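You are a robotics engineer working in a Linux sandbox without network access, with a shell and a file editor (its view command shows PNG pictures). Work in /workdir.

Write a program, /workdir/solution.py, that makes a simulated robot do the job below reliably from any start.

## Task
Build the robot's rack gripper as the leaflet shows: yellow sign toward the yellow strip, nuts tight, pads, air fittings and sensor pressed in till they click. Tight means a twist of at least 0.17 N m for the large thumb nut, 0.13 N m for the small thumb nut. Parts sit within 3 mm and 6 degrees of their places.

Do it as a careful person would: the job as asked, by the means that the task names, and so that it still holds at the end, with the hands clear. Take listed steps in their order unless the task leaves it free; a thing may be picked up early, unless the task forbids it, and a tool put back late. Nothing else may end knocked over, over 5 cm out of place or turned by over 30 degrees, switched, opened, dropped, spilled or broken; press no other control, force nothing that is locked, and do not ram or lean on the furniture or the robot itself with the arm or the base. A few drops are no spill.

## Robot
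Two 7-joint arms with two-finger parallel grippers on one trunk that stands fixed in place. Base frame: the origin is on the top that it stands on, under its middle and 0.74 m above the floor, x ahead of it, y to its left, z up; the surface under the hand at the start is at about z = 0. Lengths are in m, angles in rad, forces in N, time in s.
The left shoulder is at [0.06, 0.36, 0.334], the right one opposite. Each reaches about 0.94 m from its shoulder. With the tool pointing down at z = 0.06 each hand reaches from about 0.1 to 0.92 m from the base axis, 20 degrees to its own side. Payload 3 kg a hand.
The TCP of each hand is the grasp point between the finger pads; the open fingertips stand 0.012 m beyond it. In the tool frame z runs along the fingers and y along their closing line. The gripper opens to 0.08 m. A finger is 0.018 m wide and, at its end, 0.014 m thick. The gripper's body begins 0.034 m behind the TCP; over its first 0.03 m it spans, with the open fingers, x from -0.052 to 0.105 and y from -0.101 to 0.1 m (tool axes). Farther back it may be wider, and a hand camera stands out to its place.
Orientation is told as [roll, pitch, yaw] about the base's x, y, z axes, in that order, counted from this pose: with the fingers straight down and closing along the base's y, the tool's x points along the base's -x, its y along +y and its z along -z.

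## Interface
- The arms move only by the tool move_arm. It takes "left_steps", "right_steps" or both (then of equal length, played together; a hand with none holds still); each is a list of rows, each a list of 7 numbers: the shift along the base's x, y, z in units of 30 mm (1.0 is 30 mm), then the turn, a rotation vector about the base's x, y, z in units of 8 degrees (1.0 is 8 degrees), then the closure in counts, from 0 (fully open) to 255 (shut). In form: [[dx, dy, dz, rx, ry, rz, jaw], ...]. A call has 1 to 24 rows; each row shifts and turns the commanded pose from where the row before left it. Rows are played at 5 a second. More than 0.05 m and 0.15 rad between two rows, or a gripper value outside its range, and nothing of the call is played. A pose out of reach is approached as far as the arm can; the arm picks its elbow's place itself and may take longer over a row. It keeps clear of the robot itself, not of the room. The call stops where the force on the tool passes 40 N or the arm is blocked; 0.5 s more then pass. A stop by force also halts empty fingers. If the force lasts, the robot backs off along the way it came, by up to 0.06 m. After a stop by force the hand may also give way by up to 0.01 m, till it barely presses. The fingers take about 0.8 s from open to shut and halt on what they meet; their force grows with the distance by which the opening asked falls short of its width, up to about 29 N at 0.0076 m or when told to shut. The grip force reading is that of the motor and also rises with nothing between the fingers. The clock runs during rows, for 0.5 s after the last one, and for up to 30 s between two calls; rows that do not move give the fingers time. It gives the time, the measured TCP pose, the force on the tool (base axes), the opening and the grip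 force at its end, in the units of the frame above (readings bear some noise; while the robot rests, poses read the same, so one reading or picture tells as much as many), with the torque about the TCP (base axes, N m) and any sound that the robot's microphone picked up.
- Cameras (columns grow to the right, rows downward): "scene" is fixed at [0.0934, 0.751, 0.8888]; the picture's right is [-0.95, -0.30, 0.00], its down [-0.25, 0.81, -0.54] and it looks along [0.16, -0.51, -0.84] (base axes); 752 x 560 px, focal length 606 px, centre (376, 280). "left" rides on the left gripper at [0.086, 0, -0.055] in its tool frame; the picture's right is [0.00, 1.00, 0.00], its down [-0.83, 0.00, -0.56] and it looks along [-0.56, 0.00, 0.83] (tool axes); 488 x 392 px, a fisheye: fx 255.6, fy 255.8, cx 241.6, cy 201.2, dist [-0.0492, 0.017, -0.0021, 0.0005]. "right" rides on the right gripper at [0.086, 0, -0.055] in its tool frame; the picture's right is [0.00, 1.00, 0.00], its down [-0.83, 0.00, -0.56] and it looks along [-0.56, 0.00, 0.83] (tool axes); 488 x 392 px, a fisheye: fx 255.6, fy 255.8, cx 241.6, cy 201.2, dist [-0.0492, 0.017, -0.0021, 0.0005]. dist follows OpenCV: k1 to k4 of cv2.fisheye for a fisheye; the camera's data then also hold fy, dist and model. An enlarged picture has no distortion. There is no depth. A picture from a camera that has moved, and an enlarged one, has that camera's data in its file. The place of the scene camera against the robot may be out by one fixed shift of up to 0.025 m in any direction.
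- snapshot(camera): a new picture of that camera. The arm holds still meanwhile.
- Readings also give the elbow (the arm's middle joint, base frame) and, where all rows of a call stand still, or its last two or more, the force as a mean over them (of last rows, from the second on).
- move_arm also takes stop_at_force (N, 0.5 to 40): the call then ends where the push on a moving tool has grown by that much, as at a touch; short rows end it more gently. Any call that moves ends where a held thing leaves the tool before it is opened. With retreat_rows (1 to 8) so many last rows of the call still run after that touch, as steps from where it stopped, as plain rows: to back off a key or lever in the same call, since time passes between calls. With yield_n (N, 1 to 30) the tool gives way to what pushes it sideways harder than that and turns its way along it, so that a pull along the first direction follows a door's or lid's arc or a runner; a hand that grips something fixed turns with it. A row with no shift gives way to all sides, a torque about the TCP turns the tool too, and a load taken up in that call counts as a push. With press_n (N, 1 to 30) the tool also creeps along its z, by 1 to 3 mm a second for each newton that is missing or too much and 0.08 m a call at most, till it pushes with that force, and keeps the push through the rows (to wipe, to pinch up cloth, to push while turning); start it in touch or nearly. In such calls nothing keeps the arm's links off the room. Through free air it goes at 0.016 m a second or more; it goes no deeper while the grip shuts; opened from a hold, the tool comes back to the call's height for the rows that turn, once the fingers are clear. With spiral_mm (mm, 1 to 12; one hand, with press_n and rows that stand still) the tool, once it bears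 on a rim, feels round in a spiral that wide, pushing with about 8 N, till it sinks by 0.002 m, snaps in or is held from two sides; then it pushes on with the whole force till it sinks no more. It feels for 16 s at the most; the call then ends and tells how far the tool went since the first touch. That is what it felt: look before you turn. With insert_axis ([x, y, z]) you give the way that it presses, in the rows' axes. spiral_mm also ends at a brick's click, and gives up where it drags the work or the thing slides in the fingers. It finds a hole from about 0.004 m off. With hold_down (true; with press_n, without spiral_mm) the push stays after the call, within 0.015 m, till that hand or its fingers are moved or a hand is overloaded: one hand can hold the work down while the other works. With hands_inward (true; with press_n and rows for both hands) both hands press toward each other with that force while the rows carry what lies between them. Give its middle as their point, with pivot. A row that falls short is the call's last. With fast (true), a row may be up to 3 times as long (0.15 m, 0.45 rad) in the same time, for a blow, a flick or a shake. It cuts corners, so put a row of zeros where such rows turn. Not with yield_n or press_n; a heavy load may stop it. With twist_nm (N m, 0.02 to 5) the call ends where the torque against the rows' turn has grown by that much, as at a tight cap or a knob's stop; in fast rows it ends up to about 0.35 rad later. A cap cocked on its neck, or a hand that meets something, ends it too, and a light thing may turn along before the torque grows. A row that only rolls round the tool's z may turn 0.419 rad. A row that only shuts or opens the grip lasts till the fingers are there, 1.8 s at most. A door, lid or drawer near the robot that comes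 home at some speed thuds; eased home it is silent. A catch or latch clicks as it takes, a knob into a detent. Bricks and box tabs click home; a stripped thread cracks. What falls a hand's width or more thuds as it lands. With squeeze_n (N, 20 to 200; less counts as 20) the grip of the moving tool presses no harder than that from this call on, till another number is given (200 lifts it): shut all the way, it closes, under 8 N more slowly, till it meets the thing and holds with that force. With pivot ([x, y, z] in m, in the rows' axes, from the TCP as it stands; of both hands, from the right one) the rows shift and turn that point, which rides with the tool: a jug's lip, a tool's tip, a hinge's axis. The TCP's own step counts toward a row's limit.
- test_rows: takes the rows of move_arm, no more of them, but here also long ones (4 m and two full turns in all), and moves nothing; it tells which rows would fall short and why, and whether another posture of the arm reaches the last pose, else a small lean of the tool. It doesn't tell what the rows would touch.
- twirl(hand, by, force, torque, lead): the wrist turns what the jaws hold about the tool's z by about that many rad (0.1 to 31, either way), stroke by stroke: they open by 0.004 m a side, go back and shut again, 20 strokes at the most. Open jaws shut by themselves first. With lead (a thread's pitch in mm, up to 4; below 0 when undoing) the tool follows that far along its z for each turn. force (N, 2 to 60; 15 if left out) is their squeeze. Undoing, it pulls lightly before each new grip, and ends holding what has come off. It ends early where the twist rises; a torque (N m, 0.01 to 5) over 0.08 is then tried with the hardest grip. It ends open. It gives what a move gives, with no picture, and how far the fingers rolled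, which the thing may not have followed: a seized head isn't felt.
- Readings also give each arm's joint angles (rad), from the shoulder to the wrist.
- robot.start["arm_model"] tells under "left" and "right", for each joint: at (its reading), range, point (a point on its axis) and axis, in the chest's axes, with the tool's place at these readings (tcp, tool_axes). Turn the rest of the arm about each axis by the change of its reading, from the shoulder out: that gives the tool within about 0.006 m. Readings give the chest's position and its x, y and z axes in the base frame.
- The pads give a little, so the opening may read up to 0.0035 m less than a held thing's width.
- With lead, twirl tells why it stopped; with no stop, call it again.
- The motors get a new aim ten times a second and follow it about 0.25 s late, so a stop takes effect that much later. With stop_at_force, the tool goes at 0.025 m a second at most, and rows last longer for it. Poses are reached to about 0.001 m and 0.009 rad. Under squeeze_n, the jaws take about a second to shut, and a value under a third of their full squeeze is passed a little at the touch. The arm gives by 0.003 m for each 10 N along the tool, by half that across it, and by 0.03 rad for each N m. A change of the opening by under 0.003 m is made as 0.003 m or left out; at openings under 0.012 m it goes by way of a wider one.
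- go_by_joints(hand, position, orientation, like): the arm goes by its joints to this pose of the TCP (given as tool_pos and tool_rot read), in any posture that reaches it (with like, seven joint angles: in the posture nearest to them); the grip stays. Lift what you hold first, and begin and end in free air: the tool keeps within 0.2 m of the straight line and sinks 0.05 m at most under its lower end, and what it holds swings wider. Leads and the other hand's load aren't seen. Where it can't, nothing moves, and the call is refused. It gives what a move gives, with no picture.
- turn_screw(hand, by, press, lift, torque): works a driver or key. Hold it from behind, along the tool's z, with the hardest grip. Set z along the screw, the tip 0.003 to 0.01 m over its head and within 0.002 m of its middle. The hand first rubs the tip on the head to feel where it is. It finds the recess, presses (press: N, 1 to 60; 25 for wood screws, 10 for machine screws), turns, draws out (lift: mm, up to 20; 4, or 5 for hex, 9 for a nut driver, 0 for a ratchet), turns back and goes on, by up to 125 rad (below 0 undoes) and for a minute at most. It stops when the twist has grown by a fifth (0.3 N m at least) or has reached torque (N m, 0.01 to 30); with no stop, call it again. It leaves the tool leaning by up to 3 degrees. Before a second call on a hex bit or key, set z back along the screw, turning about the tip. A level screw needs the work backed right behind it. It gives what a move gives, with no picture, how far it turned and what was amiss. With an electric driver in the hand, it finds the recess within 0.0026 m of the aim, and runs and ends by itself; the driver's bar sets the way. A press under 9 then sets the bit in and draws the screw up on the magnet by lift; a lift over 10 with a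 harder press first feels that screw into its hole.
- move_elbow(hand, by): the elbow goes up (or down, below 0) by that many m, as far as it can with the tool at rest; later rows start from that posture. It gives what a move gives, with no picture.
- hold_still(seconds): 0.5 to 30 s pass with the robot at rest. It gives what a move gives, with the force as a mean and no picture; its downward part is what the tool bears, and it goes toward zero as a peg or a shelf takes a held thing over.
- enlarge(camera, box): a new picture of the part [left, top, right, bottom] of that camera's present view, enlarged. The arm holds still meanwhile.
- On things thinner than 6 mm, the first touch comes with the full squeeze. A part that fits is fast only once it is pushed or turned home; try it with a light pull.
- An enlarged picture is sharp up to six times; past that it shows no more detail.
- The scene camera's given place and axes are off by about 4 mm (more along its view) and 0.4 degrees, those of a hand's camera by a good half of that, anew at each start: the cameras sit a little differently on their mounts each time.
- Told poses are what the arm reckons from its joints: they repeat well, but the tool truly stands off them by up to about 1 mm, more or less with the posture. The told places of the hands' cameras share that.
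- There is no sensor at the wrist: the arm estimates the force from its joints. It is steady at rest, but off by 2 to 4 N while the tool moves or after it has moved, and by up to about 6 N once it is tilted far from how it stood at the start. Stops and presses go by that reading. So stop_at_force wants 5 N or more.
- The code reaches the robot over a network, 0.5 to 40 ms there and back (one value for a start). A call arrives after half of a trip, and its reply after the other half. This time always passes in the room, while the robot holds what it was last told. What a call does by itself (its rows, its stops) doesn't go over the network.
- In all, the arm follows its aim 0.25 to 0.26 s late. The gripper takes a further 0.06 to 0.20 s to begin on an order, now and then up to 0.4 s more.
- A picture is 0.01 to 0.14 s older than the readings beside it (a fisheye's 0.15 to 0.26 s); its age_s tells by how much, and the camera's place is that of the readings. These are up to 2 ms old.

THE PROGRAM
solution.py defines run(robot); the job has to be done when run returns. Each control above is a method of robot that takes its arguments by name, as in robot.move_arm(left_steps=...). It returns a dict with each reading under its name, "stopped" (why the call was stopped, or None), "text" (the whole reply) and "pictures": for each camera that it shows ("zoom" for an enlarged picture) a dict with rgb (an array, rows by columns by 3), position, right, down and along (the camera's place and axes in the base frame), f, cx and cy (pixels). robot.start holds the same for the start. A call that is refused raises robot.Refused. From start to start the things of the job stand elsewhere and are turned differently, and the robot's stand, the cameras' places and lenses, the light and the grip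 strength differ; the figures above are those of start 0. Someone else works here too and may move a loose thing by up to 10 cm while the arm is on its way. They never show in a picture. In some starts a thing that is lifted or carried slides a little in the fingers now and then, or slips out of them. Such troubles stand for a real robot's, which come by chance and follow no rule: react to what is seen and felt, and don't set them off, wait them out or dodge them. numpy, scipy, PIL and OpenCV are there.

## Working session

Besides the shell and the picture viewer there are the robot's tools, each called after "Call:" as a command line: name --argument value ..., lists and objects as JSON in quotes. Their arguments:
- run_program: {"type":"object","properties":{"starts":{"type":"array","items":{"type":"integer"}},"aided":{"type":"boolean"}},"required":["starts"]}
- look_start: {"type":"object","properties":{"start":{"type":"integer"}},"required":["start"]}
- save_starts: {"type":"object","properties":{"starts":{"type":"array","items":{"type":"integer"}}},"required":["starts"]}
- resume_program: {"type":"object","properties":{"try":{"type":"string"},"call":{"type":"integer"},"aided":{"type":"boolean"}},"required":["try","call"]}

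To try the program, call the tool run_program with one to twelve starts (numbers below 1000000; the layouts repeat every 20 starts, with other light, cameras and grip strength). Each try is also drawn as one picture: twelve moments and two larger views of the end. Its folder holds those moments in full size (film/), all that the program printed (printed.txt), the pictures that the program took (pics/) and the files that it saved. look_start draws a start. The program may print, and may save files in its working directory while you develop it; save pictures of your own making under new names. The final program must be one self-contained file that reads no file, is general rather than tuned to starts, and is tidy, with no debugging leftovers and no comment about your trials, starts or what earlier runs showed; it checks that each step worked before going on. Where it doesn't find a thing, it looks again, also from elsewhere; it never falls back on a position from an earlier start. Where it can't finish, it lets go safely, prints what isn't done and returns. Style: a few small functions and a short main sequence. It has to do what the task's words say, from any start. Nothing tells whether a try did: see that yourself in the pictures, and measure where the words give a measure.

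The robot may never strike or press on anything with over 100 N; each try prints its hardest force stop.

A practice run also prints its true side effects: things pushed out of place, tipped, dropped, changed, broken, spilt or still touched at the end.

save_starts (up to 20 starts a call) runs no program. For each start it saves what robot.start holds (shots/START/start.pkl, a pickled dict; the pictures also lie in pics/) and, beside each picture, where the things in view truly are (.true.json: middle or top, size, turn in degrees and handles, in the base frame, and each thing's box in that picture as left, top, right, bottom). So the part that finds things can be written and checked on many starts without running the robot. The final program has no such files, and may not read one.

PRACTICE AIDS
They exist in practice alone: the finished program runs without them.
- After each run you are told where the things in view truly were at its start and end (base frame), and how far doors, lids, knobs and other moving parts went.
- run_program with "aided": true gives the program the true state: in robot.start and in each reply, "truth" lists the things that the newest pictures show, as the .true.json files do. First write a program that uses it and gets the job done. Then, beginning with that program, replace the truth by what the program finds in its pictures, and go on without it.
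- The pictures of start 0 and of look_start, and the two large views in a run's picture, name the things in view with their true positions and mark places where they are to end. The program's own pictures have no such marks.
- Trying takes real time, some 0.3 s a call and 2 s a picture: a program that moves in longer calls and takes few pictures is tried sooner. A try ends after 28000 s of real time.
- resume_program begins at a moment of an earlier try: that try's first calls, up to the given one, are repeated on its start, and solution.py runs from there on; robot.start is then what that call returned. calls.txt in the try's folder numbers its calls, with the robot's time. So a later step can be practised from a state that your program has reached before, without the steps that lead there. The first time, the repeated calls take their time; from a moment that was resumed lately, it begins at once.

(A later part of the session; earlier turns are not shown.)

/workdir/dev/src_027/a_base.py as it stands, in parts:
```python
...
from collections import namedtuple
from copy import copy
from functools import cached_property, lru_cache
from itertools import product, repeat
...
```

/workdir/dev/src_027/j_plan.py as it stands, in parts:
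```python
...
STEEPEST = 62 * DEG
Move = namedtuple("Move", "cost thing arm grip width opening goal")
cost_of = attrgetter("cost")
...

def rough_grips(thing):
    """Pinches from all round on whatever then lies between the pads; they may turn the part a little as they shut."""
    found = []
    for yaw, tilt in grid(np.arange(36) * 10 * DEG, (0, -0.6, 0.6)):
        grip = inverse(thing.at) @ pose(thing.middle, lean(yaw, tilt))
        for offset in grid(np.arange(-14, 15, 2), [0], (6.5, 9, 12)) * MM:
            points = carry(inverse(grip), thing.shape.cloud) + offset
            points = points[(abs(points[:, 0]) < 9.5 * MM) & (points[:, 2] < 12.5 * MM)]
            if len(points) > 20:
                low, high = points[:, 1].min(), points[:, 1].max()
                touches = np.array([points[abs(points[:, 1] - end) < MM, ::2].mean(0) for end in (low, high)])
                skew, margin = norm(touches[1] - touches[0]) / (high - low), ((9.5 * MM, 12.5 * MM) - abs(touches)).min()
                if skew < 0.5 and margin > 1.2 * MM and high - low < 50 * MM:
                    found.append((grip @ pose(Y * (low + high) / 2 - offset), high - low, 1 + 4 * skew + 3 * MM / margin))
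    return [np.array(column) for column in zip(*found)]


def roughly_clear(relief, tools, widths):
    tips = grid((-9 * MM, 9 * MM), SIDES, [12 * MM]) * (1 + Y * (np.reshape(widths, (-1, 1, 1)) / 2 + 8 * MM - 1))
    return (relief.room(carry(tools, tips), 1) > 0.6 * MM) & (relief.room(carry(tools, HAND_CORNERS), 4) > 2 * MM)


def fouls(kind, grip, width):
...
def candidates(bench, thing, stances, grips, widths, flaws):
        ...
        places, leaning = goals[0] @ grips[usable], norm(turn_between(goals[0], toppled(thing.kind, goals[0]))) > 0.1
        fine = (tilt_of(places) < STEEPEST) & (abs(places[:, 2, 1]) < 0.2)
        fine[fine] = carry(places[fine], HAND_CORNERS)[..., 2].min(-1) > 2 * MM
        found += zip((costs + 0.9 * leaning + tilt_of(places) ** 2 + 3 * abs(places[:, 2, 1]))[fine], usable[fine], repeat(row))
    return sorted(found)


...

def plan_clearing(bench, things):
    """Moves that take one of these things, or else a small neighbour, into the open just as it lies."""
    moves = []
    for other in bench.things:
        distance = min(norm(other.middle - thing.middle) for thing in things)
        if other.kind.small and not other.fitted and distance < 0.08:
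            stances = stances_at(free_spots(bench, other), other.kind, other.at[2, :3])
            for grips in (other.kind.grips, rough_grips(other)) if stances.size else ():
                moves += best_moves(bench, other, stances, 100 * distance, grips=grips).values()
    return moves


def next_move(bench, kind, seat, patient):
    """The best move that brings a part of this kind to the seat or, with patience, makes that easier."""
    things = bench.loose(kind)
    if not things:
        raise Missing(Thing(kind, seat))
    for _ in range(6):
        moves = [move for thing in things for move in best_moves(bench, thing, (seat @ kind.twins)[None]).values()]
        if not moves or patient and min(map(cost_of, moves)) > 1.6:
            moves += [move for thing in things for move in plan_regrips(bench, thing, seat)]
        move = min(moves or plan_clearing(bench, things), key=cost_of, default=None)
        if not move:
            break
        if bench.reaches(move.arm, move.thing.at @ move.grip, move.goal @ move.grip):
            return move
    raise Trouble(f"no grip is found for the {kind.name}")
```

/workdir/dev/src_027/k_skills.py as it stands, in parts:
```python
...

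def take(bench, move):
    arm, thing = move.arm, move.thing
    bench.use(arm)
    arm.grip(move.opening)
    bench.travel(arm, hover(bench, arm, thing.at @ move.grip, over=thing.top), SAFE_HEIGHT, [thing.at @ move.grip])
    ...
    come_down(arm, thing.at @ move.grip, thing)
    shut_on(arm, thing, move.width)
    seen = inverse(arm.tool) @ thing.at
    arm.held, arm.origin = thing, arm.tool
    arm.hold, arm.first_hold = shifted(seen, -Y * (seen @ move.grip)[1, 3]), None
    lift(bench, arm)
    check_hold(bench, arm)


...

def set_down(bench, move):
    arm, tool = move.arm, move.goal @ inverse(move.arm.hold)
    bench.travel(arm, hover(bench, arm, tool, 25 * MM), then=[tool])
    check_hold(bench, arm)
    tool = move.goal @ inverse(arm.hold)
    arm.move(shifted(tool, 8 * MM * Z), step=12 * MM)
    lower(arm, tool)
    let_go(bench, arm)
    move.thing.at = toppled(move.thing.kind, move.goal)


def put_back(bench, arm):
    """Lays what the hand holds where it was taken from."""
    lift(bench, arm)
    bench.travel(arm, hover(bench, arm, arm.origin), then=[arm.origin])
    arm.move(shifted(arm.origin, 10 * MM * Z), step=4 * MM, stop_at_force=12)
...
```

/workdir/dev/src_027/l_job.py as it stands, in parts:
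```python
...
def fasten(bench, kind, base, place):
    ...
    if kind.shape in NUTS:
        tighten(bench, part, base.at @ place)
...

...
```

```bash
cd /workdir; cat > /tmp/e2.py <<'E'
exec(open('/workdir/dev/ed.py').read())
sub('src/a_base.py','from copy import copy\n','from contextlib import suppress\nfrom copy import copy\n')
# adapter clamps
sub('src/c_parts.py','''    Kind("adapter plate", ADAPTER, 1, 2, [(Y, 49.8, (-9, 0, 0), (9, 0, 7.8))], [Z]),''',
'''    Kind("adapter plate", ADAPTER, 1, 2, [(Y, 49.8, (x - 9, 0, 0), (x + 9, 0, 7.8), abs(x) / 12) for x in range(-40, 41, 20)], [Z]),''')
# rough grips
redef('src/j_plan.py','rough_grips','''
def rough_grips(thing):
    """Pinches from all round on whatever of a part's top then lies between the pads; they may turn it as they shut."""
    found, stride = [], max(2 * MM, thing.shape.radius / 8)
    for yaw, tilt, roll in grid(np.arange(36) * 10 * DEG, (0, -0.6, 0.6), (0, -0.45, 0.45)):
        grip = inverse(thing.at) @ pose(thing.middle, lean(yaw, tilt) @ turn(X * roll))
        cloud = carry(inverse(grip), thing.shape.cloud)
        for x in np.arange(-0.8, 0.81, stride / thing.shape.radius) * thing.shape.radius:
            strip = cloud[abs(cloud[:, 0] - x) < 9.5 * MM]
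            for z in strip[:, 2].min() + np.array([-4, -1, 2, 5, 8]) * MM if len(strip) else ():
                points = strip[strip[:, 2] < z + 12.5 * MM] - (x, 0, z)
                inner = points[(abs(points[:, 0]) < 6.5 * MM) & (points[:, 2] < 9.5 * MM), 1]
                if len(inner) > 10 and 4 * MM < np.ptp(points[:, 1]) < 60 * MM:
                    low, high = points[:, 1].min(), points[:, 1].max()
                    touches = [points[abs(points[:, 1] - end) < MM, ::2].mean(0) for end in (low, high)]
                    skew, wedge = norm(touches[1] - touches[0]) / (high - low), (high - low - np.ptp(inner)) / (3 * MM)
                    at = grip @ pose((x, (low + high) / 2, z))
                    lever = norm((thing.at @ at)[:2, 3] - thing.middle[:2]) / (30 * MM)
                    if skew < 1 and wedge < 0.6:
                        found.append((at, high - low, 1.5 + 3 * skew + 3 * wedge + lever + 0.1 * (8 - z / MM + strip[:, 2].min() / MM)))
    return [np.array(column) for column in zip(*found)]
''')
sub('src/j_plan.py','Move = namedtuple("Move", "cost thing arm grip width opening goal")','Move = namedtuple("Move", "cost thing arm grip width opening goal rough", defaults=[False])')
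sub('src/j_plan.py','''        fine = (tilt_of(places) < STEEPEST) & (abs(places[:, 2, 1]) < 0.2)
        fine[fine] = carry(places[fine], HAND_CORNERS)[..., 2].min(-1) > 2 * MM
        found += zip((costs + 0.9 * leaning + tilt_of(places) ** 2 + 3 * abs(places[:, 2, 1]))[fine], usable[fine], repeat(row))
''','''        fine = (tilt_of(places) < STEEPEST) & (abs(places[:, 2, 1]) < (0.2 if grips is thing.kind.grips[0] else 0.6))
        fine[fine] = carry(places[fine], HAND_CORNERS)[..., 2].min(-1) > 2 * MM
        found += zip((costs + 0.9 * leaning + tilt_of(places) ** 2 + 3 * abs(places[:, 2, 1]))[fine], usable[fine], repeat(row))
''')
redef('src/j_plan.py','plan_clearing','''
def plan_clearing(bench, things):
    """Moves that take one of these things, or else a small neighbour, into the open just as it lies."""
    moves = []
    for other in bench.things:
        distance = min(norm(other.middle - thing.middle) for thing in things)
        if other in things or other.kind.small and not other.fitted and distance < 0.08:
            stances = stances_at(free_spots(bench, other), other.kind, other.at[2, :3])
            for rough in (False, True) if stances.size else ():
                found = best_moves(bench, other, stances, 100 * distance, grips=rough and rough_grips(other))
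                moves += [move._replace(cost=2 + move.cost / 2, rough=rough) for move in found.values()]
    return moves
''')
redef('src/j_plan.py','next_move','''
def next_move(bench, kind, seat, patient):
    """The best move that brings a part of this kind to the seat or, with patience, makes that easier."""
    things = bench.loose(kind)
    for _ in range(12 * bool(things)):
        moves = [move for thing in things for move in best_moves(bench, thing, (seat @ kind.twins)[None]).values()]
        if not moves or patient and min(map(cost_of, moves)) > 1.6:
            moves += [move for thing in things for move in plan_regrips(bench, thing, seat)]
        if not moves or patient and min(map(cost_of, moves)) > 4.5:
            moves += plan_clearing(bench, things)
        move = min(moves, key=cost_of, default=None)
        if not move:
            break
        if bench.reaches(move.arm, move.thing.at @ move.grip, move.goal @ move.grip):
            return move
    raise Missing(things[0], "offers no grip") if things else Missing(Thing(kind, seat))
''')
sub('src/i_find.py','''    if views:
        others =''','''    if views:
        if norm(point - bench.plate.middle) < 0.1:
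            with suppress(Missing):
                check_work(bench, views[0], 6 * MM)
        others =''')
redef('src/k_skills.py','shut_on','''
def shut_on(arm, thing, width, slack=2 * MM):
    opening = arm.gap
    arm.grip(0)
    if not max(width - slack - 2 * MM, 2 * MM) < arm.gap < width + slack:
        arm.grip(opening)
        raise Missing(thing)
''')
sub('src/k_skills.py','''    shut_on(arm, thing, move.width)
    seen = inverse(arm.tool) @ thing.at
    arm.held, arm.origin = thing, arm.tool
    arm.hold, arm.first_hold = shifted(seen, -Y * (seen @ move.grip)[1, 3]), None
    lift(bench, arm)
    check_hold(bench, arm)
''','''    shut_on(arm, thing, move.width, move.width / 2 if move.rough else 2 * MM)
    seen = inverse(arm.tool) @ thing.at
    arm.held, arm.origin = thing, arm.tool
    arm.hold, arm.first_hold = shifted(seen, -Y * (seen @ move.grip)[1, 3]), None
    arm.move(shifted(arm.tool, 5 * MM * Z))
    if arm.read("force")[2] < -12:
        arm.move(arm.origin)
        let_go(bench, arm)
        raise Missing(thing, "is stuck")
    lift(bench, arm, 25 * MM)
''')
redef('src/k_skills.py','set_down','''
def set_down(bench, move):
    """Lays the held part down. After a rough grip it may hang anyhow: then it is carried higher, and sought afterwards."""
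    arm, tool, doubt = move.arm, move.goal @ inverse(move.arm.hold), move.rough * move.thing.shape.radius / 2
    bench.travel(arm, hover(bench, arm, tool, 25 * MM + doubt), move.rough * 0.18, [tool])
    if not move.rough:
        check_hold(bench, arm)
    tool = move.goal @ inverse(arm.hold)
    arm.move(shifted(tool, (8 * MM + doubt) * Z), step=12 * MM)
    lower(arm, tool)
    let_go(bench, arm)
    move.thing.at = toppled(move.thing.kind, move.goal)
    if move.rough:
        inspect(bench, move.thing.middle, move.thing.kind)
''')
sub('src/l_job.py','''        take(bench, move)
''','''        take(bench, move)
        if not move.rough:
            check_hold(bench, move.arm)
''')
redef('src/l_job.py','tighten','''
def tighten(bench, nut, base, place):
    """Turns a nut down till several strokes have ended with ample twist and it is at its seat. The fingers slip round
    a tight nut, with a twist that depends on where they stop among its corners: so the last strokes differ in length."""
    width, height = np.ptp(nut.shape.corners, axis=0)[1:]
    arm, poses = reach_for_nut(bench, nut, (base.at @ place)[2, 3] + height, width)
    strokes, firm = round(THREAD / (STROKE_STEP * (len(poses) - 1))), 0
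    for _ in range(strokes):
        stroke(arm, nut, poses, width)
    for cut in np.resize(np.arange(min(9, len(poses) - 2)), 2 * strokes):
        firm += stroke(arm, nut, poses[:len(poses) - cut], width) > TIGHT[nut.shape] + 0.03
        if firm == 4:
            break
    lift(bench, arm)
    check_work(bench, arm.picture(bench.plate.middle, 0.24), 6 * MM)
    nut.at = shifted(base.at @ place, Z * WAYS[nut.shape][1])
    check_place(bench, arm, nut, (MM, MM, 4 * MM, 0.003, 0.003, 0.01), 2 * MM, NUT_SINKS)
    if firm < 4 or (nut.at - base.at @ place)[2, 3] > 2.5 * MM:
        raise Trouble(f"the {nut.kind.name} isn't tight")
''')
sub('src/l_job.py','tighten(bench, part, base.at @ place)','tighten(bench, part, base, place)')
E
python3 /tmp/e2.py; cat > dev/g0b.py <<'E'
exec(open('/workdir/dev/runlib.py').read())
r=Run('027_start0'); b=r.bench(len(r.S)-1,0); kind=KINDS['adapter plate']; th=b.loose(kind)[0]; th.at=pickle.load(open('/tmp/at0.pkl','rb'))
seat=b.plate.at@flat(0,0,.0243)
t0=time.time(); g=rough_grips(th); print(len(g[0]),time.time()-t0,np.sort(g[2])[:5])
t0=time.time(); print(best_moves(b,th,(seat@kind.twins)[None]), plan_regrips(b,th,seat),time.time()-t0)
for m in plan_clearing(b,[th]): print(f"{m.cost:.2f}",m.rough,m.thing.kind.name,m.arm.hand,fmt(m.thing.at@m.grip),fmt(m.goal@m.grip),m.width,m.opening,round(time.time()-t0))
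r=Run('027_start14'); b=r.bench(len(r.S)-1,14); kind=KINDS['small thumb nut']; th=b.loose(kind)[0]
for k in range(6):
  t0=time.time()
  ms=plan_clearing(b,[th])
  for m in ms: print(f"{m.cost:.2f}",m.rough,m.thing.kind.name,m.arm.hand,fmt(m.thing.at@m.grip),fmt(m.goal@m.grip),round(m.width,4),m.opening,round(time.time()-t0))
  m=min(ms,key=cost_of); m.arm.shun(m.thing.at@m.grip)
E
OPENBLAS_NUM_THREADS=1 python3 dev/g0b.py
```

```text
611 1.2274963855743408 [2.34 2.4  2.41 2.45 2.64]
{} [] 1.151109218597412
6.27 True adapter plate right [378. 220.  66.] y100 t[-26   0] [ 440. -342.   42.] y-87 t[-26   0] 0.010627865463919795 0.026627865463919796 3
6.27 True adapter plate right [378. 220.  66.] y100 t[-26   0] [ 520. -322.   42.] y-87 t[-26   0] 0.010627865463919795 0.026627865463919796 3
6.27 True adapter plate right [378. 220.  66.] y100 t[-26   0] [ 528. -309.   42.] y-57 t[-26   0] 0.010627865463919795 0.026627865463919796 3
6.27 True adapter plate right [378. 220.  66.] y100 t[-26   0] [ 448. -329.   42.] y-57 t[-26   0] 0.010627865463919795 0.026627865463919796 3
6.27 True adapter plate right [378. 220.  66.] y100 t[-26   0] [ 426. -349.   42.] y-117 t[-26   0] 0.010627865463919795 0.026627865463919796 3
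6.27 True adapter plate right [378. 220.  66.] y100 t[-26   0] [ 529. -294.   42.] y-27 t[-26   0] 0.010627865463919795 0.026627865463919796 3
6.28 True adapter plate right [378. 220.  66.] y100 t[-26   0] [ 506. -329.   42.] y-117 t[-26   0] 0.010627865463919795 0.026627865463919796 3
6.28 True adapter plate right [378. 220.  66.] y100 t[-26   0] [ 449. -314.   42.] y-27 t[-26   0] 0.010627865463919795 0.026627865463919796 3
6.29 True adapter plate right [378. 220.  66.] y100 t[-26   0] [ 522. -280.   42.] y3 t[-26   0] 0.010627865463919795 0.026627865463919796 3
6.30 True adapter plate right [378. 220.  66.] y100 t[-26   0] [ 509. -272.   42.] y33 t[-26   0] 0.010627865463919795 0.026627865463919796 3
6.31 True adapter plate right [378. 220.  66.] y100 t[-26   0] [ 442. -300.   42.] y3 t[-26   0] 0.010627865463919795 0.026627865463919796 3
6.31 True adapter plate right [378. 220.  66.] y100 t[-26   0] [ 494. -271.   42.] y63 t[-26   0] 0.010627865463919795 0.026627865463919796 3
3.61 False small thumb nut left [ 164. -276.   17.] y-177 t[ -3 -16] [501. 260.  18.] y3 t[ -3 -16] 0.0192 0.035199999999999995 3
3.28 False small thumb nut left [ 161. -276.   17.] y-176 t[ -3 -26] [496. 259.  18.] y-177 t[ -3 -26] 0.0192 0.035199999999999995 3
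3.28 False small thumb nut left [ 161. -276.   17.] y-176 t[ -3 -26] [476. 359.  18.] y-177 t[ -3 -26] 0.0192 0.035199999999999995 3
3.83 False small thumb nut left [ 167. -276.   16.] y-177 t[ -3 -11] [477. 360.  17.] y3 t[ -3 -11] 0.0192 0.035199999999999995 3
3.28 False small thumb nut left [ 161. -276.   17.] y-176 t[ -3 -26] [477. 358.  18.] y-147 t[ -3 -26] 0.0192 0.035199999999999995 3
3.28 False small thumb nut left [ 161. -276.   17.] y-176 t[ -3 -26] [497. 261.  18.] y153 t[ -3 -26] 0.0192 0.035199999999999995 3
3.28 False small thumb nut left [ 161. -276.   17.] y-176 t[ -3 -26] [497. 258.  18.] y-147 t[ -3 -26] 0.0192 0.035199999999999995 3
3.83 False small thumb nut left [ 167. -276.   16.] y-177 t[ -3 -11] [478. 359.  17.] y33 t[ -3 -11] 0.0192 0.035199999999999995 3
3.61 False small thumb nut left [ 164. -276.   17.] y-177 t[ -3 -16] [501. 260.  18.] y-27 t[ -3 -16] 0.0192 0.035199999999999995 3
3.44 False small thumb nut left [ 165. -276.   17.] y-176 t[ -3 -21] [500. 260.  18.] y33 t[ -3 -21] 0.0192 0.035199999999999995 3
3.29 False small thumb nut left [ 161. -276.   17.] y-176 t[ -3 -26] [479. 357.  18.] y-117 t[ -3 -26] 0.0192 0.035199999999999995 3
3.30 False small thumb nut left [ 161. -276.   17.] y-176 t[ -3 -26] [499. 257.  18.] y-117 t[ -3 -26] 0.0192 0.035199999999999995 3
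3.28 False small thumb nut left [ 161. -276.   17.] y-176 t[ -3 -26] [477. 361.  18.] y153 t[ -3 -26] 0.0192 0.035199999999999995 3
3.61 False small thumb nut left [ 164. -276.   17.] y-177 t[ -3 -16] [481. 360.  18.] y-27 t[ -3 -16] 0.0192 0.035199999999999995 3
3.30 False small thumb nut left [ 161. -276.   17.] y-176 t[ -3 -26] [502. 257.  18.] y-57 t[ -3 -26] 0.0192 0.035199999999999995 3
3.31 False small thumb nut left [ 161. -276.   17.] y-176 t[ -3 -26] [481. 363.  18.] y63 t[ -3 -26] 0.0192 0.035199999999999995 3
3.31 False small thumb nut left [ 161. -276.   17.] y-176 t[ -3 -26] [501. 256.  18.] y-87 t[ -3 -26] 0.0192 0.035199999999999995 3
3.31 False small thumb nut left [ 161. -276.   17.] y-176 t[ -3 -26] [481. 356.  18.] y-87 t[ -3 -26] 0.0192 0.035199999999999995 3
5.30 True small thumb nut left [ 169. -274.   13.] y-170 t[0 0] [497. 257.  14.] y39 t[0 0] 0.0197 0.02970646621247776 3
5.30 True small thumb nut left [ 169. -274.   13.] y-170 t[0 0] [477. 363.  14.] y-51 t[0 0] 0.0197 0.02970646621247776 3
5.30 True small thumb nut left [ 169. -274.   13.] y-170 t[0 0] [477. 357.  14.] y39 t[0 0] 0.0197 0.02970646621247776 3
4.49 True small thumb nut left [ 162. -275.   16.] y-10 t[ 0 34] [500. 257.  17.] y79 t[ 0 34] 0.0204 0.030436878735638717 3
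5.30 True small thumb nut left [ 169. -274.   13.] y-170 t[0 0] [504. 259.  14.] y159 t[0 0] 0.0197 0.02970646621247776 3
5.30 True small thumb nut left [ 169. -274.   13.] y-170 t[0 0] [497. 263.  14.] y-51 t[0 0] 0.0197 0.02970646621247776 3
5.30 True small thumb nut left [ 169. -274.   13.] y-170 t[0 0] [479. 356.  14.] y69 t[0 0] 0.0197 0.02970646621247776 3
4.32 True small thumb nut left [ 165. -276.   18.] y-10 t[ 0 34] [481. 359.  18.] y-11 t[ 0 34] 0.0204 0.036436878735638716 3
4.35 True small thumb nut left [ 165. -276.   18.] y-10 t[ 0 34] [481. 361.  18.] y79 t[ 0 34] 0.0204 0.036436878735638716 3
5.30 True small thumb nut left [ 169. -274.   13.] y-170 t[0 0] [496. 259.  14.] y9 t[0 0] 0.0197 0.02970646621247776 3
5.30 True small thumb nut left [ 169. -274.   13.] y-170 t[0 0] [499. 256.  14.] y69 t[0 0] 0.0197 0.02970646621247776 3
5.30 True small thumb nut left [ 169. -274.   13.] y-170 t[0 0] [504. 261.  14.] y-171 t[0 0] 0.0197 0.02970646621247776 3
4.32 True small thumb nut left [ 165. -276.   18.] y-10 t[ 0 34] [481. 360.  18.] y19 t[ 0 34] 0.0204 0.036436878735638716 3
4.32 True small thumb nut left [ 165. -276.   18.] y-10 t[ 0 34] [501. 260.  18.] y19 t[ 0 34] 0.0204 0.036436878735638716 3
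4.32 True small thumb nut left [ 165. -276.   18.] y-10 t[ 0 34] [480. 359.  18.] y-41 t[ 0 34] 0.0204 0.036436878735638716 3
4.33 True small thumb nut left [ 165. -276.   18.] y-10 t[ 0 34] [481. 360.  18.] y49 t[ 0 34] 0.0204 0.036436878735638716 3
4.33 True small thumb nut left [ 165. -276.   18.] y-10 t[ 0 34] [500. 259.  18.] y-71 t[ 0 34] 0.0204 0.036436878735638716 3
4.33 True small thumb nut left [ 165. -276.   18.] y-10 t[ 0 34] [501. 260.  18.] y49 t[ 0 34] 0.0204 0.036436878735638716 3
4.34 True small thumb nut left [ 165. -276.   18.] y-10 t[ 0 34] [480. 359.  18.] y-71 t[ 0 34] 0.0204 0.036436878735638716 3
4.49 True small thumb nut left [ 162. -275.   16.] y-10 t[ 0 34] [480. 363.  17.] y-101 t[ 0 34] 0.0204 0.030436878735638717 3
4.69 False small thumb nut left [ 167. -276.   16.] y-177 t[ -3 -11] [497. 260.  17.] y3 t[ -3 -11] 0.0192 0.035199999999999995 2
4.69 False small thumb nut left [ 167. -276.   16.] y-177 t[ -3 -11] [503. 260.  17.] y-177 t[ -3 -11] 0.0192 0.035199999999999995 2
3.72 False small thumb nut left [ 164. -276.   18.] y4 t[ 3 41] [480. 360.  19.] y3 t[ 3 41] 0.0192 0.029199999999999997 2
4.69 False small thumb nut left [ 167. -276.   16.] y-177 t[ -3 -11] [477. 360.  17.] y3 t[ -3 -11] 0.0192 0.035199999999999995 2
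3.73 False small thumb nut left [ 164. -276.   18.] y4 t[ 3 41] [480. 359.  19.] y33 t[ 3 41] 0.0192 0.029199999999999997 2
4.69 False small thumb nut left [ 167. -276.   16.] y-177 t[ -3 -11] [502. 259.  17.] y153 t[ -3 -11] 0.0192 0.035199999999999995 2
3.73 False small thumb nut left [ 164. -276.   18.] y4 t[ 3 41] [500. 259.  19.] y33 t[ 3 41] 0.0192 0.029199999999999997 2
4.70 False small thumb nut left [ 167. -276.   16.] y-177 t[ -3 -11] [478. 359.  17.] y33 t[ -3 -11] 0.0192 0.035199999999999995 2
4.70 False small thumb nut left [ 167. -276.   16.] y-177 t[ -3 -11] [498. 261.  17.] y-27 t[ -3 -11] 0.0192 0.035199999999999995 2
4.59 False small thumb nut right [ 165. -276.   17.] y-176 t[ -3 -21] [500. 260.  18.] y33 t[ -3 -21] 0.0192 0.035199999999999995 2
3.74 False small thumb nut left [ 164. -276.   18.] y4 t[ 3 41] [480. 359.  19.] y63 t[ 3 41] 0.0192 0.029199999999999997 2
3.75 False small thumb nut left [ 164. -276.   18.] y4 t[ 3 41] [500. 259.  19.] y63 t[ 3 41] 0.0192 0.029199999999999997 2
4.51 False small thumb nut right [ 165. -276.   17.] y-176 t[ -3 -21] [ 340. -360.   18.] y-177 t[ -3 -21] 0.0192 0.035199999999999995 2
4.52 False small thumb nut right [ 165. -276.   17.] y-176 t[ -3 -21] [ 340. -360.   18.] y-147 t[ -3 -21] 0.0192 0.035199999999999995 2
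4.53 False small thumb nut right [ 165. -276.   17.] y-176 t[ -3 -21] [ 340. -360.   18.] y153 t[ -3 -21] 0.0192 0.035199999999999995 2
4.82 False small thumb nut right [ 165. -276.   17.] y-176 t[ -3 -21] [ 340. -360.   18.] y-117 t[ -3 -21] 0.0192 0.035199999999999995 2
4.04 False small thumb nut left [ 164. -276.   18.] y4 t[ 3 41] [500. 261.  19.] y-117 t[ 3 41] 0.0192 0.029199999999999997 2
3.73 False small thumb nut left [ 164. -276.   18.] y4 t[ 3 41] [479. 360.  19.] y-27 t[ 3 41] 0.0192 0.029199999999999997 2
3.74 False small thumb nut left [ 164. -276.   18.] y4 t[ 3 41] [479. 360.  19.] y-57 t[ 3 41] 0.0192 0.029199999999999997 2
3.77 False small thumb nut left [ 164. -276.   18.] y4 t[ 3 41] [480. 360.  19.] y93 t[ 3 41] 0.0192 0.029199999999999997 2
3.77 False small thumb nut left [ 164. -276.   18.] y4 t[ 3 41] [480. 360.  19.] y-87 t[ 3 41] 0.0192 0.029199999999999997 2
3.78 False small thumb nut left [ 164. -276.   18.] y4 t[ 3 41] [500. 260.  19.] y93 t[ 3 41] 0.0192 0.029199999999999997 2
3.84 False small thumb nut left [ 164. -276.   18.] y4 t[ 3 41] [481. 360.  19.] y123 t[ 3 41] 0.0192 0.029199999999999997 2
5.57 True small thumb nut left [ 169. -274.   13.] y-170 t[0 0] [497. 257.  14.] y39 t[0 0] 0.0197 0.02970646621247776 2
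5.57 True small thumb nut left [ 169. -274.   13.] y-170 t[0 0] [477. 363.  14.] y-51 t[0 0] 0.0197 0.02970646621247776 2
5.57 True small thumb nut left [ 169. -274.   13.] y-170 t[0 0] [477. 357.  14.] y39 t[0 0] 0.0197 0.02970646621247776 2
4.49 True small thumb nut left [ 162. -275.   16.] y-10 t[ 0 34] [500. 257.  17.] y79 t[ 0 34] 0.0204 0.030436878735638717 2
5.57 True small thumb nut left [ 169. -274.   13.] y-170 t[0 0] [504. 259.  14.] y159 t[0 0] 0.0197 0.02970646621247776 2
5.57 True small thumb nut left [ 169. -274.   13.] y-170 t[0 0] [497. 263.  14.] y-51 t[0 0] 0.0197 0.02970646621247776 2
5.57 True small thumb nut left [ 169. -274.   13.] y-170 t[0 0] [479. 356.  14.] y69 t[0 0] 0.0197 0.02970646621247776 2
4.32 True small thumb nut left [ 165. -276.   18.] y-10 t[ 0 34] [481. 359.  18.] y-11 t[ 0 34] 0.0204 0.036436878735638716 2
4.35 True small thumb nut left [ 165. -276.   18.] y-10 t[ 0 34] [481. 361.  18.] y79 t[ 0 34] 0.0204 0.036436878735638716 2
5.57 True small thumb nut left [ 169. -274.   13.] y-170 t[0 0] [496. 259.  14.] y9 t[0 0] 0.0197 0.02970646621247776 2
5.57 True small thumb nut left [ 169. -274.   13.] y-170 t[0 0] [499. 256.  14.] y69 t[0 0] 0.0197 0.02970646621247776 2
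5.57 True small thumb nut left [ 169. -274.   13.] y-170 t[0 0] [504. 261.  14.] y-171 t[0 0] 0.0197 0.02970646621247776 2
4.32 True small thumb nut left [ 165. -276.   18.] y-10 t[ 0 34] [481. 360.  18.] y19 t[ 0 34] 0.0204 0.036436878735638716 2
4.32 True small thumb nut left [ 165. -276.   18.] y-10 t[ 0 34] [501. 260.  18.] y19 t[ 0 34] 0.0204 0.036436878735638716 2
4.32 True small thumb nut left [ 165. -276.   18.] y-10 t[ 0 34] [480. 359.  18.] y-41 t[ 0 34] 0.0204 0.036436878735638716 2
4.33 True small thumb nut left [ 165. -276.   18.] y-10 t[ 0 34] [481. 360.  18.] y49 t[ 0 34] 0.0204 0.036436878735638716 2
4.33 True small thumb nut left [ 165. -276.   18.] y-10 t[ 0 34] [500. 259.  18.] y-71 t[ 0 34] 0.0204 0.036436878735638716 2
4.33 True small thumb nut left [ 165. -276.   18.] y-10 t[ 0 34] [501. 260.  18.] y49 t[ 0 34] 0.0204 0.036436878735638716 2
4.34 True small thumb nut left [ 165. -276.   18.] y-10 t[ 0 34] [480. 359.  18.] y-71 t[ 0 34] 0.0204 0.036436878735638716 2
4.49 True small thumb nut left [ 162. -275.   16.] y-10 t[ 0 34] [480. 363.  17.] y-101 t[ 0 34] 0.0204 0.030436878735638717 2
4.69 False small thumb nut left [ 167. -276.   16.] y-177 t[ -3 -11] [497. 260.  17.] y3 t[ -3 -11] 0.0192 0.035199999999999995 2
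4.69 False small thumb nut left [ 167. -276.   16.] y-177 t[ -3 -11] [503. 260.  17.] y-177 t[ -3 -11] 0.0192 0.035199999999999995 2
4.69 False small thumb nut left [ 167. -276.   16.] y-177 t[ -3 -11] [483. 360.  17.] y-177 t[ -3 -11] 0.0192 0.035199999999999995 2
4.69 False small thumb nut left [ 167. -276.   16.] y-177 t[ -3 -11] [477. 360.  17.] y3 t[ -3 -11] 0.0192 0.035199999999999995 2
4.69 False small thumb nut left [ 167. -276.   16.] y-177 t[ -3 -11] [482. 361.  17.] y-147 t[ -3 -11] 0.0192 0.035199999999999995 2
4.69 False small thumb nut left [ 167. -276.   16.] y-177 t[ -3 -11] [502. 259.  17.] y153 t[ -3 -11] 0.0192 0.035199999999999995 2
4.70 False small thumb nut left [ 167. -276.   16.] y-177 t[ -3 -11] [502. 261.  17.] y-147 t[ -3 -11] 0.0192 0.035199999999999995 2
4.70 False small thumb nut left [ 167. -276.   16.] y-177 t[ -3 -11] [478. 359.  17.] y33 t[ -3 -11] 0.0192 0.035199999999999995 2
4.70 False small thumb nut left [ 167. -276.   16.] y-177 t[ -3 -11] [498. 261.  17.] y-27 t[ -3 -11] 0.0192 0.035199999999999995 2
4.59 False small thumb nut right [ 165. -276.   17.] y-176 t[ -3 -21] [500. 260.  18.] y33 t[ -3 -21] 0.0192 0.035199999999999995 2
4.70 False small thumb nut left [ 167. -276.   16.] y-177 t[ -3 -11] [481. 362.  17.] y-117 t[ -3 -11] 0.0192 0.035199999999999995 2
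4.70 False small thumb nut left [ 167. -276.   16.] y-177 t[ -3 -11] [501. 262.  17.] y-117 t[ -3 -11] 0.0192 0.035199999999999995 2
4.51 False small thumb nut right [ 165. -276.   17.] y-176 t[ -3 -21] [ 340. -360.   18.] y-177 t[ -3 -21] 0.0192 0.035199999999999995 2
4.52 False small thumb nut right [ 165. -276.   17.] y-176 t[ -3 -21] [ 340. -360.   18.] y-147 t[ -3 -21] 0.0192 0.035199999999999995 2
4.53 False small thumb nut right [ 165. -276.   17.] y-176 t[ -3 -21] [ 340. -360.   18.] y153 t[ -3 -21] 0.0192 0.035199999999999995 2
4.82 False small thumb nut right [ 165. -276.   17.] y-176 t[ -3 -21] [ 340. -360.   18.] y-117 t[ -3 -21] 0.0192 0.035199999999999995 2
4.58 False small thumb nut right [ 165. -276.   17.] y-176 t[ -3 -21] [500. 260.  18.] y63 t[ -3 -21] 0.0192 0.035199999999999995 2
5.57 True small thumb nut left [ 169. -274.   13.] y-170 t[0 0] [497. 257.  14.] y39 t[0 0] 0.0197 0.02970646621247776 2
5.57 True small thumb nut left [ 169. -274.   13.] y-170 t[0 0] [477. 363.  14.] y-51 t[0 0] 0.0197 0.02970646621247776 2
5.57 True small thumb nut left [ 169. -274.   13.] y-170 t[0 0] [477. 357.  14.] y39 t[0 0] 0.0197 0.02970646621247776 2
5.36 True small thumb nut left [ 162. -275.   16.] y-10 t[ 0 34] [500. 257.  17.] y79 t[ 0 34] 0.0204 0.030436878735638717 2
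5.57 True small thumb nut left [ 169. -274.   13.] y-170 t[0 0] [504. 259.  14.] y159 t[0 0] 0.0197 0.02970646621247776 2
5.57 True small thumb nut left [ 169. -274.   13.] y-170 t[0 0] [497. 263.  14.] y-51 t[0 0] 0.0197 0.02970646621247776 2
< truncated lines 119-132 >
....0204 0.030436878735638717 2
4.69 False small thumb nut left [ 167. -276.   16.] y-177 t[ -3 -11] [497. 260.  17.] y3 t[ -3 -11] 0.0192 0.035199999999999995 2
4.69 False small thumb nut left [ 167. -276.   16.] y-177 t[ -3 -11] [503. 260.  17.] y-177 t[ -3 -11] 0.0192 0.035199999999999995 2
4.69 False small thumb nut left [ 167. -276.   16.] y-177 t[ -3 -11] [483. 360.  17.] y-177 t[ -3 -11] 0.0192 0.035199999999999995 2
4.69 False small thumb nut left [ 167. -276.   16.] y-177 t[ -3 -11] [477. 360.  17.] y3 t[ -3 -11] 0.0192 0.035199999999999995 2
4.69 False small thumb nut left [ 167. -276.   16.] y-177 t[ -3 -11] [482. 361.  17.] y-147 t[ -3 -11] 0.0192 0.035199999999999995 2
4.69 False small thumb nut left [ 167. -276.   16.] y-177 t[ -3 -11] [502. 259.  17.] y153 t[ -3 -11] 0.0192 0.035199999999999995 2
4.70 False small thumb nut left [ 167. -276.   16.] y-177 t[ -3 -11] [502. 261.  17.] y-147 t[ -3 -11] 0.0192 0.035199999999999995 2
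4.70 False small thumb nut left [ 167. -276.   16.] y-177 t[ -3 -11] [478. 359.  17.] y33 t[ -3 -11] 0.0192 0.035199999999999995 2
4.70 False small thumb nut left [ 167. -276.   16.] y-177 t[ -3 -11] [498. 261.  17.] y-27 t[ -3 -11] 0.0192 0.035199999999999995 2
4.70 False small thumb nut left [ 167. -276.   16.] y-177 t[ -3 -11] [498. 259.  17.] y33 t[ -3 -11] 0.0192 0.035199999999999995 2
4.70 False small thumb nut left [ 167. -276.   16.] y-177 t[ -3 -11] [481. 362.  17.] y-117 t[ -3 -11] 0.0192 0.035199999999999995 2
4.70 False small thumb nut left [ 167. -276.   16.] y-177 t[ -3 -11] [501. 262.  17.] y-117 t[ -3 -11] 0.0192 0.035199999999999995 2
5.57 True small thumb nut left [ 169. -274.   13.] y-170 t[0 0] [497. 257.  14.] y39 t[0 0] 0.0197 0.02970646621247776 2
5.57 True small thumb nut left [ 169. -274.   13.] y-170 t[0 0] [477. 363.  14.] y-51 t[0 0] 0.0197 0.02970646621247776 2
5.57 True small thumb nut left [ 169. -274.   13.] y-170 t[0 0] [477. 357.  14.] y39 t[0 0] 0.0197 0.02970646621247776 2
5.36 True small thumb nut left [ 162. -275.   16.] y-10 t[ 0 34] [500. 257.  17.] y79 t[ 0 34] 0.0204 0.030436878735638717 2
5.57 True small thumb nut left [ 169. -274.   13.] y-170 t[0 0] [504. 259.  14.] y159 t[0 0] 0.0197 0.02970646621247776 2
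5.57 True small thumb nut left [ 169. -274.   13.] y-170 t[0 0] [497. 263.  14.] y-51 t[0 0] 0.0197 0.02970646621247776 2
5.57 True small thumb nut left [ 169. -274.   13.] y-170 t[0 0] [479. 356.  14.] y69 t[0 0] 0.0197 0.02970646621247776 2
5.19 True small thumb nut left [ 165. -276.   18.] y-10 t[ 0 34] [481. 359.  18.] y-11 t[ 0 34] 0.0204 0.036436878735638716 2
5.22 True small thumb nut left [ 165. -276.   18.] y-10 t[ 0 34] [481. 361.  18.] y79 t[ 0 34] 0.0204 0.036436878735638716 2
5.57 True small thumb nut left [ 169. -274.   13.] y-170 t[0 0] [496. 259.  14.] y9 t[0 0] 0.0197 0.02970646621247776 2
5.57 True small thumb nut left [ 169. -274.   13.] y-170 t[0 0] [499. 256.  14.] y69 t[0 0] 0.0197 0.02970646621247776 2
5.57 True small thumb nut left [ 169. -274.   13.] y-170 t[0 0] [504. 261.  14.] y-171 t[0 0] 0.0197 0.02970646621247776 2
5.19 True small thumb nut left [ 165. -276.   18.] y-10 t[ 0 34] [481. 360.  18.] y19 t[ 0 34] 0.0204 0.036436878735638716 2
5.19 True small thumb nut left [ 165. -276.   18.] y-10 t[ 0 34] [501. 260.  18.] y19 t[ 0 34] 0.0204 0.036436878735638716 2
5.19 True small thumb nut left [ 165. -276.   18.] y-10 t[ 0 34] [480. 359.  18.] y-41 t[ 0 34] 0.0204 0.036436878735638716 2
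5.20 True small thumb nut left [ 165. -276.   18.] y-10 t[ 0 34] [481. 360.  18.] y49 t[ 0 34] 0.0204 0.036436878735638716 2
5.20 True small thumb nut left [ 165. -276.   18.] y-10 t[ 0 34] [500. 259.  18.] y-71 t[ 0 34] 0.0204 0.036436878735638716 2
5.20 True small thumb nut left [ 165. -276.   18.] y-10 t[ 0 34] [501. 260.  18.] y49 t[ 0 34] 0.0204 0.036436878735638716 2
5.21 True small thumb nut left [ 165. -276.   18.] y-10 t[ 0 34] [480. 359.  18.] y-71 t[ 0 34] 0.0204 0.036436878735638716 2
5.36 True small thumb nut left [ 162. -275.   16.] y-10 t[ 0 34] [480. 363.  17.] y-101 t[ 0 34] 0.0204 0.030436878735638717 2
5.21 False small thumb nut right [ 164. -276.   18.] y4 t[ 3 41] [500. 260.  19.] y-177 t[ 3 41] 0.0192 0.029199999999999997 2
5.64 False small thumb nut left [ 161. -276.   17.] y-176 t[ -3 -26] [496. 259.  18.] y-177 t[ -3 -26] 0.0192 0.035199999999999995 2
5.22 False small thumb nut left [ 164. -276.   18.] y4 t[ 3 41] [480. 360.  19.] y3 t[ 3 41] 0.0192 0.029199999999999997 2
6.25 False small thumb nut left [ 166. -276.   15.] y-177 t[-3 -6] [478. 360.  16.] y3 t[-3 -6] 0.0192 0.029199999999999997 2
5.23 False small thumb nut left [ 164. -276.   18.] y4 t[ 3 41] [480. 359.  19.] y33 t[ 3 41] 0.0192 0.029199999999999997 2
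5.64 False small thumb nut left [ 161. -276.   17.] y-176 t[ -3 -26] [497. 261.  18.] y153 t[ -3 -26] 0.0192 0.035199999999999995 2
5.65 False small thumb nut left [ 161. -276.   17.] y-176 t[ -3 -26] [497. 258.  18.] y-147 t[ -3 -26] 0.0192 0.035199999999999995 2
6.25 False small thumb nut left [ 166. -276.   15.] y-177 t[-3 -6] [478. 359.  16.] y33 t[-3 -6] 0.0192 0.029199999999999997 2
6.25 False small thumb nut left [ 166. -276.   15.] y-177 t[-3 -6] [499. 261.  16.] y-27 t[-3 -6] 0.0192 0.029199999999999997 2
5.21 False small thumb nut right [ 164. -276.   18.] y4 t[ 3 41] [500. 261.  19.] y-147 t[ 3 41] 0.0192 0.029199999999999997 2
5.65 False small thumb nut left [ 161. -276.   17.] y-176 t[ -3 -26] [479. 357.  18.] y-117 t[ -3 -26] 0.0192 0.035199999999999995 2
5.66 False small thumb nut left [ 161. -276.   17.] y-176 t[ -3 -26] [499. 257.  18.] y-117 t[ -3 -26] 0.0192 0.035199999999999995 2
4.97 False small thumb nut right [ 164. -276.   18.] y4 t[ 3 41] [ 340. -360.   19.] y3 t[ 3 41] 0.0192 0.029199999999999997 2
5.23 False small thumb nut left [ 164. -276.   18.] y4 t[ 3 41] [479. 360.  19.] y-27 t[ 3 41] 0.0192 0.029199999999999997 2
4.98 False small thumb nut right [ 164. -276.   18.] y4 t[ 3 41] [ 340. -361.   19.] y33 t[ 3 41] 0.0192 0.029199999999999997 2
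5.67 False small thumb nut left [ 161. -276.   17.] y-176 t[ -3 -26] [502. 257.  18.] y-57 t[ -3 -26] 0.0192 0.035199999999999995 2
5.67 False small thumb nut left [ 161. -276.   17.] y-176 t[ -3 -26] [481. 363.  18.] y63 t[ -3 -26] 0.0192 0.035199999999999995 2
5.67 False small thumb nut left [ 161. -276.   17.] y-176 t[ -3 -26] [481. 356.  18.] y-87 t[ -3 -26] 0.0192 0.035199999999999995 2
5.67 False small thumb nut left [ 161. -276.   17.] y-176 t[ -3 -26] [501. 256.  18.] y-87 t[ -3 -26] 0.0192 0.035199999999999995 2
4.98 False small thumb nut right [ 164. -276.   18.] y4 t[ 3 41] [ 339. -360.   19.] y-27 t[ 3 41] 0.0192 0.029199999999999997 2
5.25 False small thumb nut right [ 164. -276.   18.] y4 t[ 3 41] [ 340. -361.   19.] y63 t[ 3 41] 0.0192 0.029199999999999997 2
5.00 False small thumb nut right [ 164. -276.   18.] y4 t[ 3 41] [ 339. -360.   19.] y-57 t[ 3 41] 0.0192 0.029199999999999997 2
5.43 False small thumb nut right [ 164. -276.   18.] y4 t[ 3 41] [500. 261.  19.] y-117 t[ 3 41] 0.0192 0.029199999999999997 2
6.57 True small thumb nut left [ 169. -274.   13.] y-170 t[0 0] [497. 257.  14.] y39 t[0 0] 0.0197 0.02970646621247776 2
6.57 True small thumb nut left [ 169. -274.   13.] y-170 t[0 0] [477. 363.  14.] y-51 t[0 0] 0.0197 0.02970646621247776 2
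6.57 True small thumb nut left [ 169. -274.   13.] y-170 t[0 0] [477. 357.  14.] y39 t[0 0] 0.0197 0.02970646621247776 2
5.36 True small thumb nut left [ 162. -275.   16.] y-10 t[ 0 34] [500. 257.  17.] y79 t[ 0 34] 0.0204 0.030436878735638717 2
6.57 True small thumb nut left [ 169. -274.   13.] y-170 t[0 0] [504. 259.  14.] y159 t[0 0] 0.0197 0.02970646621247776 2
6.57 True small thumb nut left [ 169. -274.   13.] y-170 t[0 0] [497. 263.  14.] y-51 t[0 0] 0.0197 0.02970646621247776 2
6.57 True small thumb nut left [ 169. -274.   13.] y-170 t[0 0] [479. 356.  14.] y69 t[0 0] 0.0197 0.02970646621247776 2
5.19 True small thumb nut left [ 165. -276.   18.] y-10 t[ 0 34] [481. 359.  18.] y-11 t[ 0 34] 0.0204 0.036436878735638716 2
5.22 True small thumb nut left [ 165. -276.   18.] y-10 t[ 0 34] [481. 361.  18.] y79 t[ 0 34] 0.0204 0.036436878735638716 2
6.57 True small thumb nut left [ 169. -274.   13.] y-170 t[0 0] [496. 259.  14.] y9 t[0 0] 0.0197 0.02970646621247776 2
6.57 True small thumb nut left [ 169. -274.   13.] y-170 t[0 0] [499. 256.  14.] y69 t[0 0] 0.0197 0.02970646621247776 2
6.57 True small thumb nut left [ 169. -274.   13.] y-170 t[0 0] [504. 261.  14.] y-171 t[0 0] 0.0197 0.02970646621247776 2
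5.19 True small thumb nut left [ 165. -276.   18.] y-10 t[ 0 34] [481. 360.  18.] y19 t[ 0 34] 0.0204 0.036436878735638716 2
5.19 True small thumb nut left [ 165. -276.   18.] y-10 t[ 0 34] [501. 260.  18.] y19 t[ 0 34] 0.0204 0.036436878735638716 2
5.19 True small thumb nut left [ 165. -276.   18.] y-10 t[ 0 34] [480. 359.  18.] y-41 t[ 0 34] 0.0204 0.036436878735638716 2
5.20 True small thumb nut left [ 165. -276.   18.] y-10 t[ 0 34] [481. 360.  18.] y49 t[ 0 34] 0.0204 0.036436878735638716 2
5.20 True small thumb nut left [ 165. -276.   18.] y-10 t[ 0 34] [500. 259.  18.] y-71 t[ 0 34] 0.0204 0.036436878735638716 2
5.20 True small thumb nut left [ 165. -276.   18.] y-10 t[ 0 34] [501. 260.  18.] y49 t[ 0 34] 0.0204 0.036436878735638716 2
5.21 True small thumb nut left [ 165. -276.   18.] y-10 t[ 0 34] [480. 359.  18.] y-71 t[ 0 34] 0.0204 0.036436878735638716 2
5.36 True small thumb nut left [ 162. -275.   16.] y-10 t[ 0 34] [480. 363.  17.] y-101 t[ 0 34] 0.0204 0.030436878735638717 2
6.25 False small thumb nut left [ 166. -276.   15.] y-177 t[-3 -6] [498. 260.  16.] y3 t[-3 -6] 0.0192 0.029199999999999997 2
5.64 False small thumb nut left [ 161. -276.   17.] y-176 t[ -3 -26] [496. 259.  18.] y-177 t[ -3 -26] 0.0192 0.035199999999999995 2
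5.22 False small thumb nut left [ 164. -276.   18.] y4 t[ 3 41] [480. 360.  19.] y3 t[ 3 41] 0.0192 0.029199999999999997 2
6.25 False small thumb nut left [ 166. -276.   15.] y-177 t[-3 -6] [478. 360.  16.] y3 t[-3 -6] 0.0192 0.029199999999999997 2
5.23 False small thumb nut left [ 164. -276.   18.] y4 t[ 3 41] [480. 359.  19.] y33 t[ 3 41] 0.0192 0.029199999999999997 2
5.64 False small thumb nut left [ 161. -276.   17.] y-176 t[ -3 -26] [497. 261.  18.] y153 t[ -3 -26] 0.0192 0.035199999999999995 2
5.23 False small thumb nut left [ 164. -276.   18.] y4 t[ 3 41] [500. 259.  19.] y33 t[ 3 41] 0.0192 0.029199999999999997 2
6.25 False small thumb nut left [ 166. -276.   15.] y-177 t[-3 -6] [478. 359.  16.] y33 t[-3 -6] 0.0192 0.029199999999999997 2
6.25 False small thumb nut left [ 166. -276.   15.] y-177 t[-3 -6] [499. 261.  16.] y-27 t[-3 -6] 0.0192 0.029199999999999997 2
6.02 False small thumb nut left [ 165. -276.   17.] y-176 t[ -3 -21] [500. 260.  18.] y33 t[ -3 -21] 0.0192 0.035199999999999995 2
5.24 False small thumb nut left [ 164. -276.   18.] y4 t[ 3 41] [480. 359.  19.] y63 t[ 3 41] 0.0192 0.029199999999999997 2
5.25 False small thumb nut left [ 164. -276.   18.] y4 t[ 3 41] [500. 259.  19.] y63 t[ 3 41] 0.0192 0.029199999999999997 2
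6.01 False small thumb nut right [ 165. -276.   17.] y-176 t[ -3 -21] [ 340. -360.   18.] y-177 t[ -3 -21] 0.0192 0.035199999999999995 2
5.23 False small thumb nut left [ 164. -276.   18.] y4 t[ 3 41] [479. 360.  19.] y-27 t[ 3 41] 0.0192 0.029199999999999997 2
6.02 False small thumb nut right [ 165. -276.   17.] y-176 t[ -3 -21] [ 340. -360.   18.] y-147 t[ -3 -21] 0.0192 0.035199999999999995 2
5.67 False small thumb nut left [ 161. -276.   17.] y-176 t[ -3 -26] [502. 257.  18.] y-57 t[ -3 -26] 0.0192 0.035199999999999995 2
5.67 False small thumb nut left [ 161. -276.   17.] y-176 t[ -3 -26] [481. 363.  18.] y63 t[ -3 -26] 0.0192 0.035199999999999995 2
5.26 False small thumb nut left [ 164. -276.   18.] y4 t[ 3 41] [480. 360.  19.] y93 t[ 3 41] 0.0192 0.029199999999999997 2
5.28 False small thumb nut left [ 164. -276.   18.] y4 t[ 3 41] [500. 260.  19.] y93 t[ 3 41] 0.0192 0.029199999999999997 2
5.24 False small thumb nut left [ 164. -276.   18.] y4 t[ 3 41] [479. 360.  19.] y-57 t[ 3 41] 0.0192 0.029199999999999997 2
5.27 False small thumb nut left [ 164. -276.   18.] y4 t[ 3 41] [480. 360.  19.] y-87 t[ 3 41] 0.0192 0.029199999999999997 2
5.54 False small thumb nut left [ 164. -276.   18.] y4 t[ 3 41] [500. 261.  19.] y-117 t[ 3 41] 0.0192 0.029199999999999997 2
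5.34 False small thumb nut left [ 164. -276.   18.] y4 t[ 3 41] [481. 360.  19.] y123 t[ 3 41] 0.0192 0.029199999999999997 2
6.57 True small thumb nut left [ 169. -274.   13.] y-170 t[0 0] [497. 257.  14.] y39 t[0 0] 0.0197 0.02970646621247776 2
6.57 True small thumb nut left [ 169. -274.   13.] y-170 t[0 0] [477. 363.  14.] y-51 t[0 0] 0.0197 0.02970646621247776 2
6.57 True small thumb nut left [ 169. -274.   13.] y-170 t[0 0] [477. 357.  14.] y39 t[0 0] 0.0197 0.02970646621247776 2
5.36 True small thumb nut left [ 162. -275.   16.] y-10 t[ 0 34] [500. 257.  17.] y79 t[ 0 34] 0.0204 0.030436878735638717 2
6.57 True small thumb nut left [ 169. -274.   13.] y-170 t[0 0] [504. 259.  14.] y159 t[0 0] 0.0197 0.02970646621247776 2
6.57 True small thumb nut left [ 169. -274.   13.] y-170 t[0 0] [497. 263.  14.] y-51 t[0 0] 0.0197 0.02970646621247776 2
6.57 True small thumb nut left [ 169. -274.   13.] y-170 t[0 0] [479. 356.  14.] y69 t[0 0] 0.0197 0.02970646621247776 2
5.19 True small thumb nut left [ 165. -276.   18.] y-10 t[ 0 34] [481. 359.  18.] y-11 t[ 0 34] 0.0204 0.036436878735638716 2
5.22 True small thumb nut left [ 165. -276.   18.] y-10 t[ 0 34] [481. 361.  18.] y79 t[ 0 34] 0.0204 0.036436878735638716 2
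6.57 True small thumb nut left [ 169. -274.   13.] y-170 t[0 0] [496. 259.  14.] y9 t[0 0] 0.0197 0.02970646621247776 2
6.57 True small thumb nut left [ 169. -274.   13.] y-170 t[0 0] [499. 256.  14.] y69 t[0 0] 0.0197 0.02970646621247776 2
6.57 True small thumb nut left [ 169. -274.   13.] y-170 t[0 0] [504. 261.  14.] y-171 t[0 0] 0.0197 0.02970646621247776 2
5.19 True small thumb nut left [ 165. -276.   18.] y-10 t[ 0 34] [481. 360.  18.] y19 t[ 0 34] 0.0204 0.036436878735638716 2
5.19 True small thumb nut left [ 165. -276.   18.] y-10 t[ 0 34] [501. 260.  18.] y19 t[ 0 34] 0.0204 0.036436878735638716 2
5.19 True small thumb nut left [ 165. -276.   18.] y-10 t[ 0 34] [480. 359.  18.] y-41 t[ 0 34] 0.0204 0.036436878735638716 2
5.20 True small thumb nut left [ 165. -276.   18.] y-10 t[ 0 34] [481. 360.  18.] y49 t[ 0 34] 0.0204 0.036436878735638716 2
5.20 True small thumb nut left [ 165. -276.   18.] y-10 t[ 0 34] [500. 259.  18.] y-71 t[ 0 34] 0.0204 0.036436878735638716 2
5.20 True small thumb nut left [ 165. -276.   18.] y-10 t[ 0 34] [501. 260.  18.] y49 t[ 0 34] 0.0204 0.036436878735638716 2
5.21 True small thumb nut left [ 165. -276.   18.] y-10 t[ 0 34] [480. 359.  18.] y-71 t[ 0 34] 0.0204 0.036436878735638716 2
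5.36 True small thumb nut left [ 162. -275.   16.] y-10 t[ 0 34] [480. 363.  17.] y-101 t[ 0 34] 0.0204 0.030436878735638717 2
```

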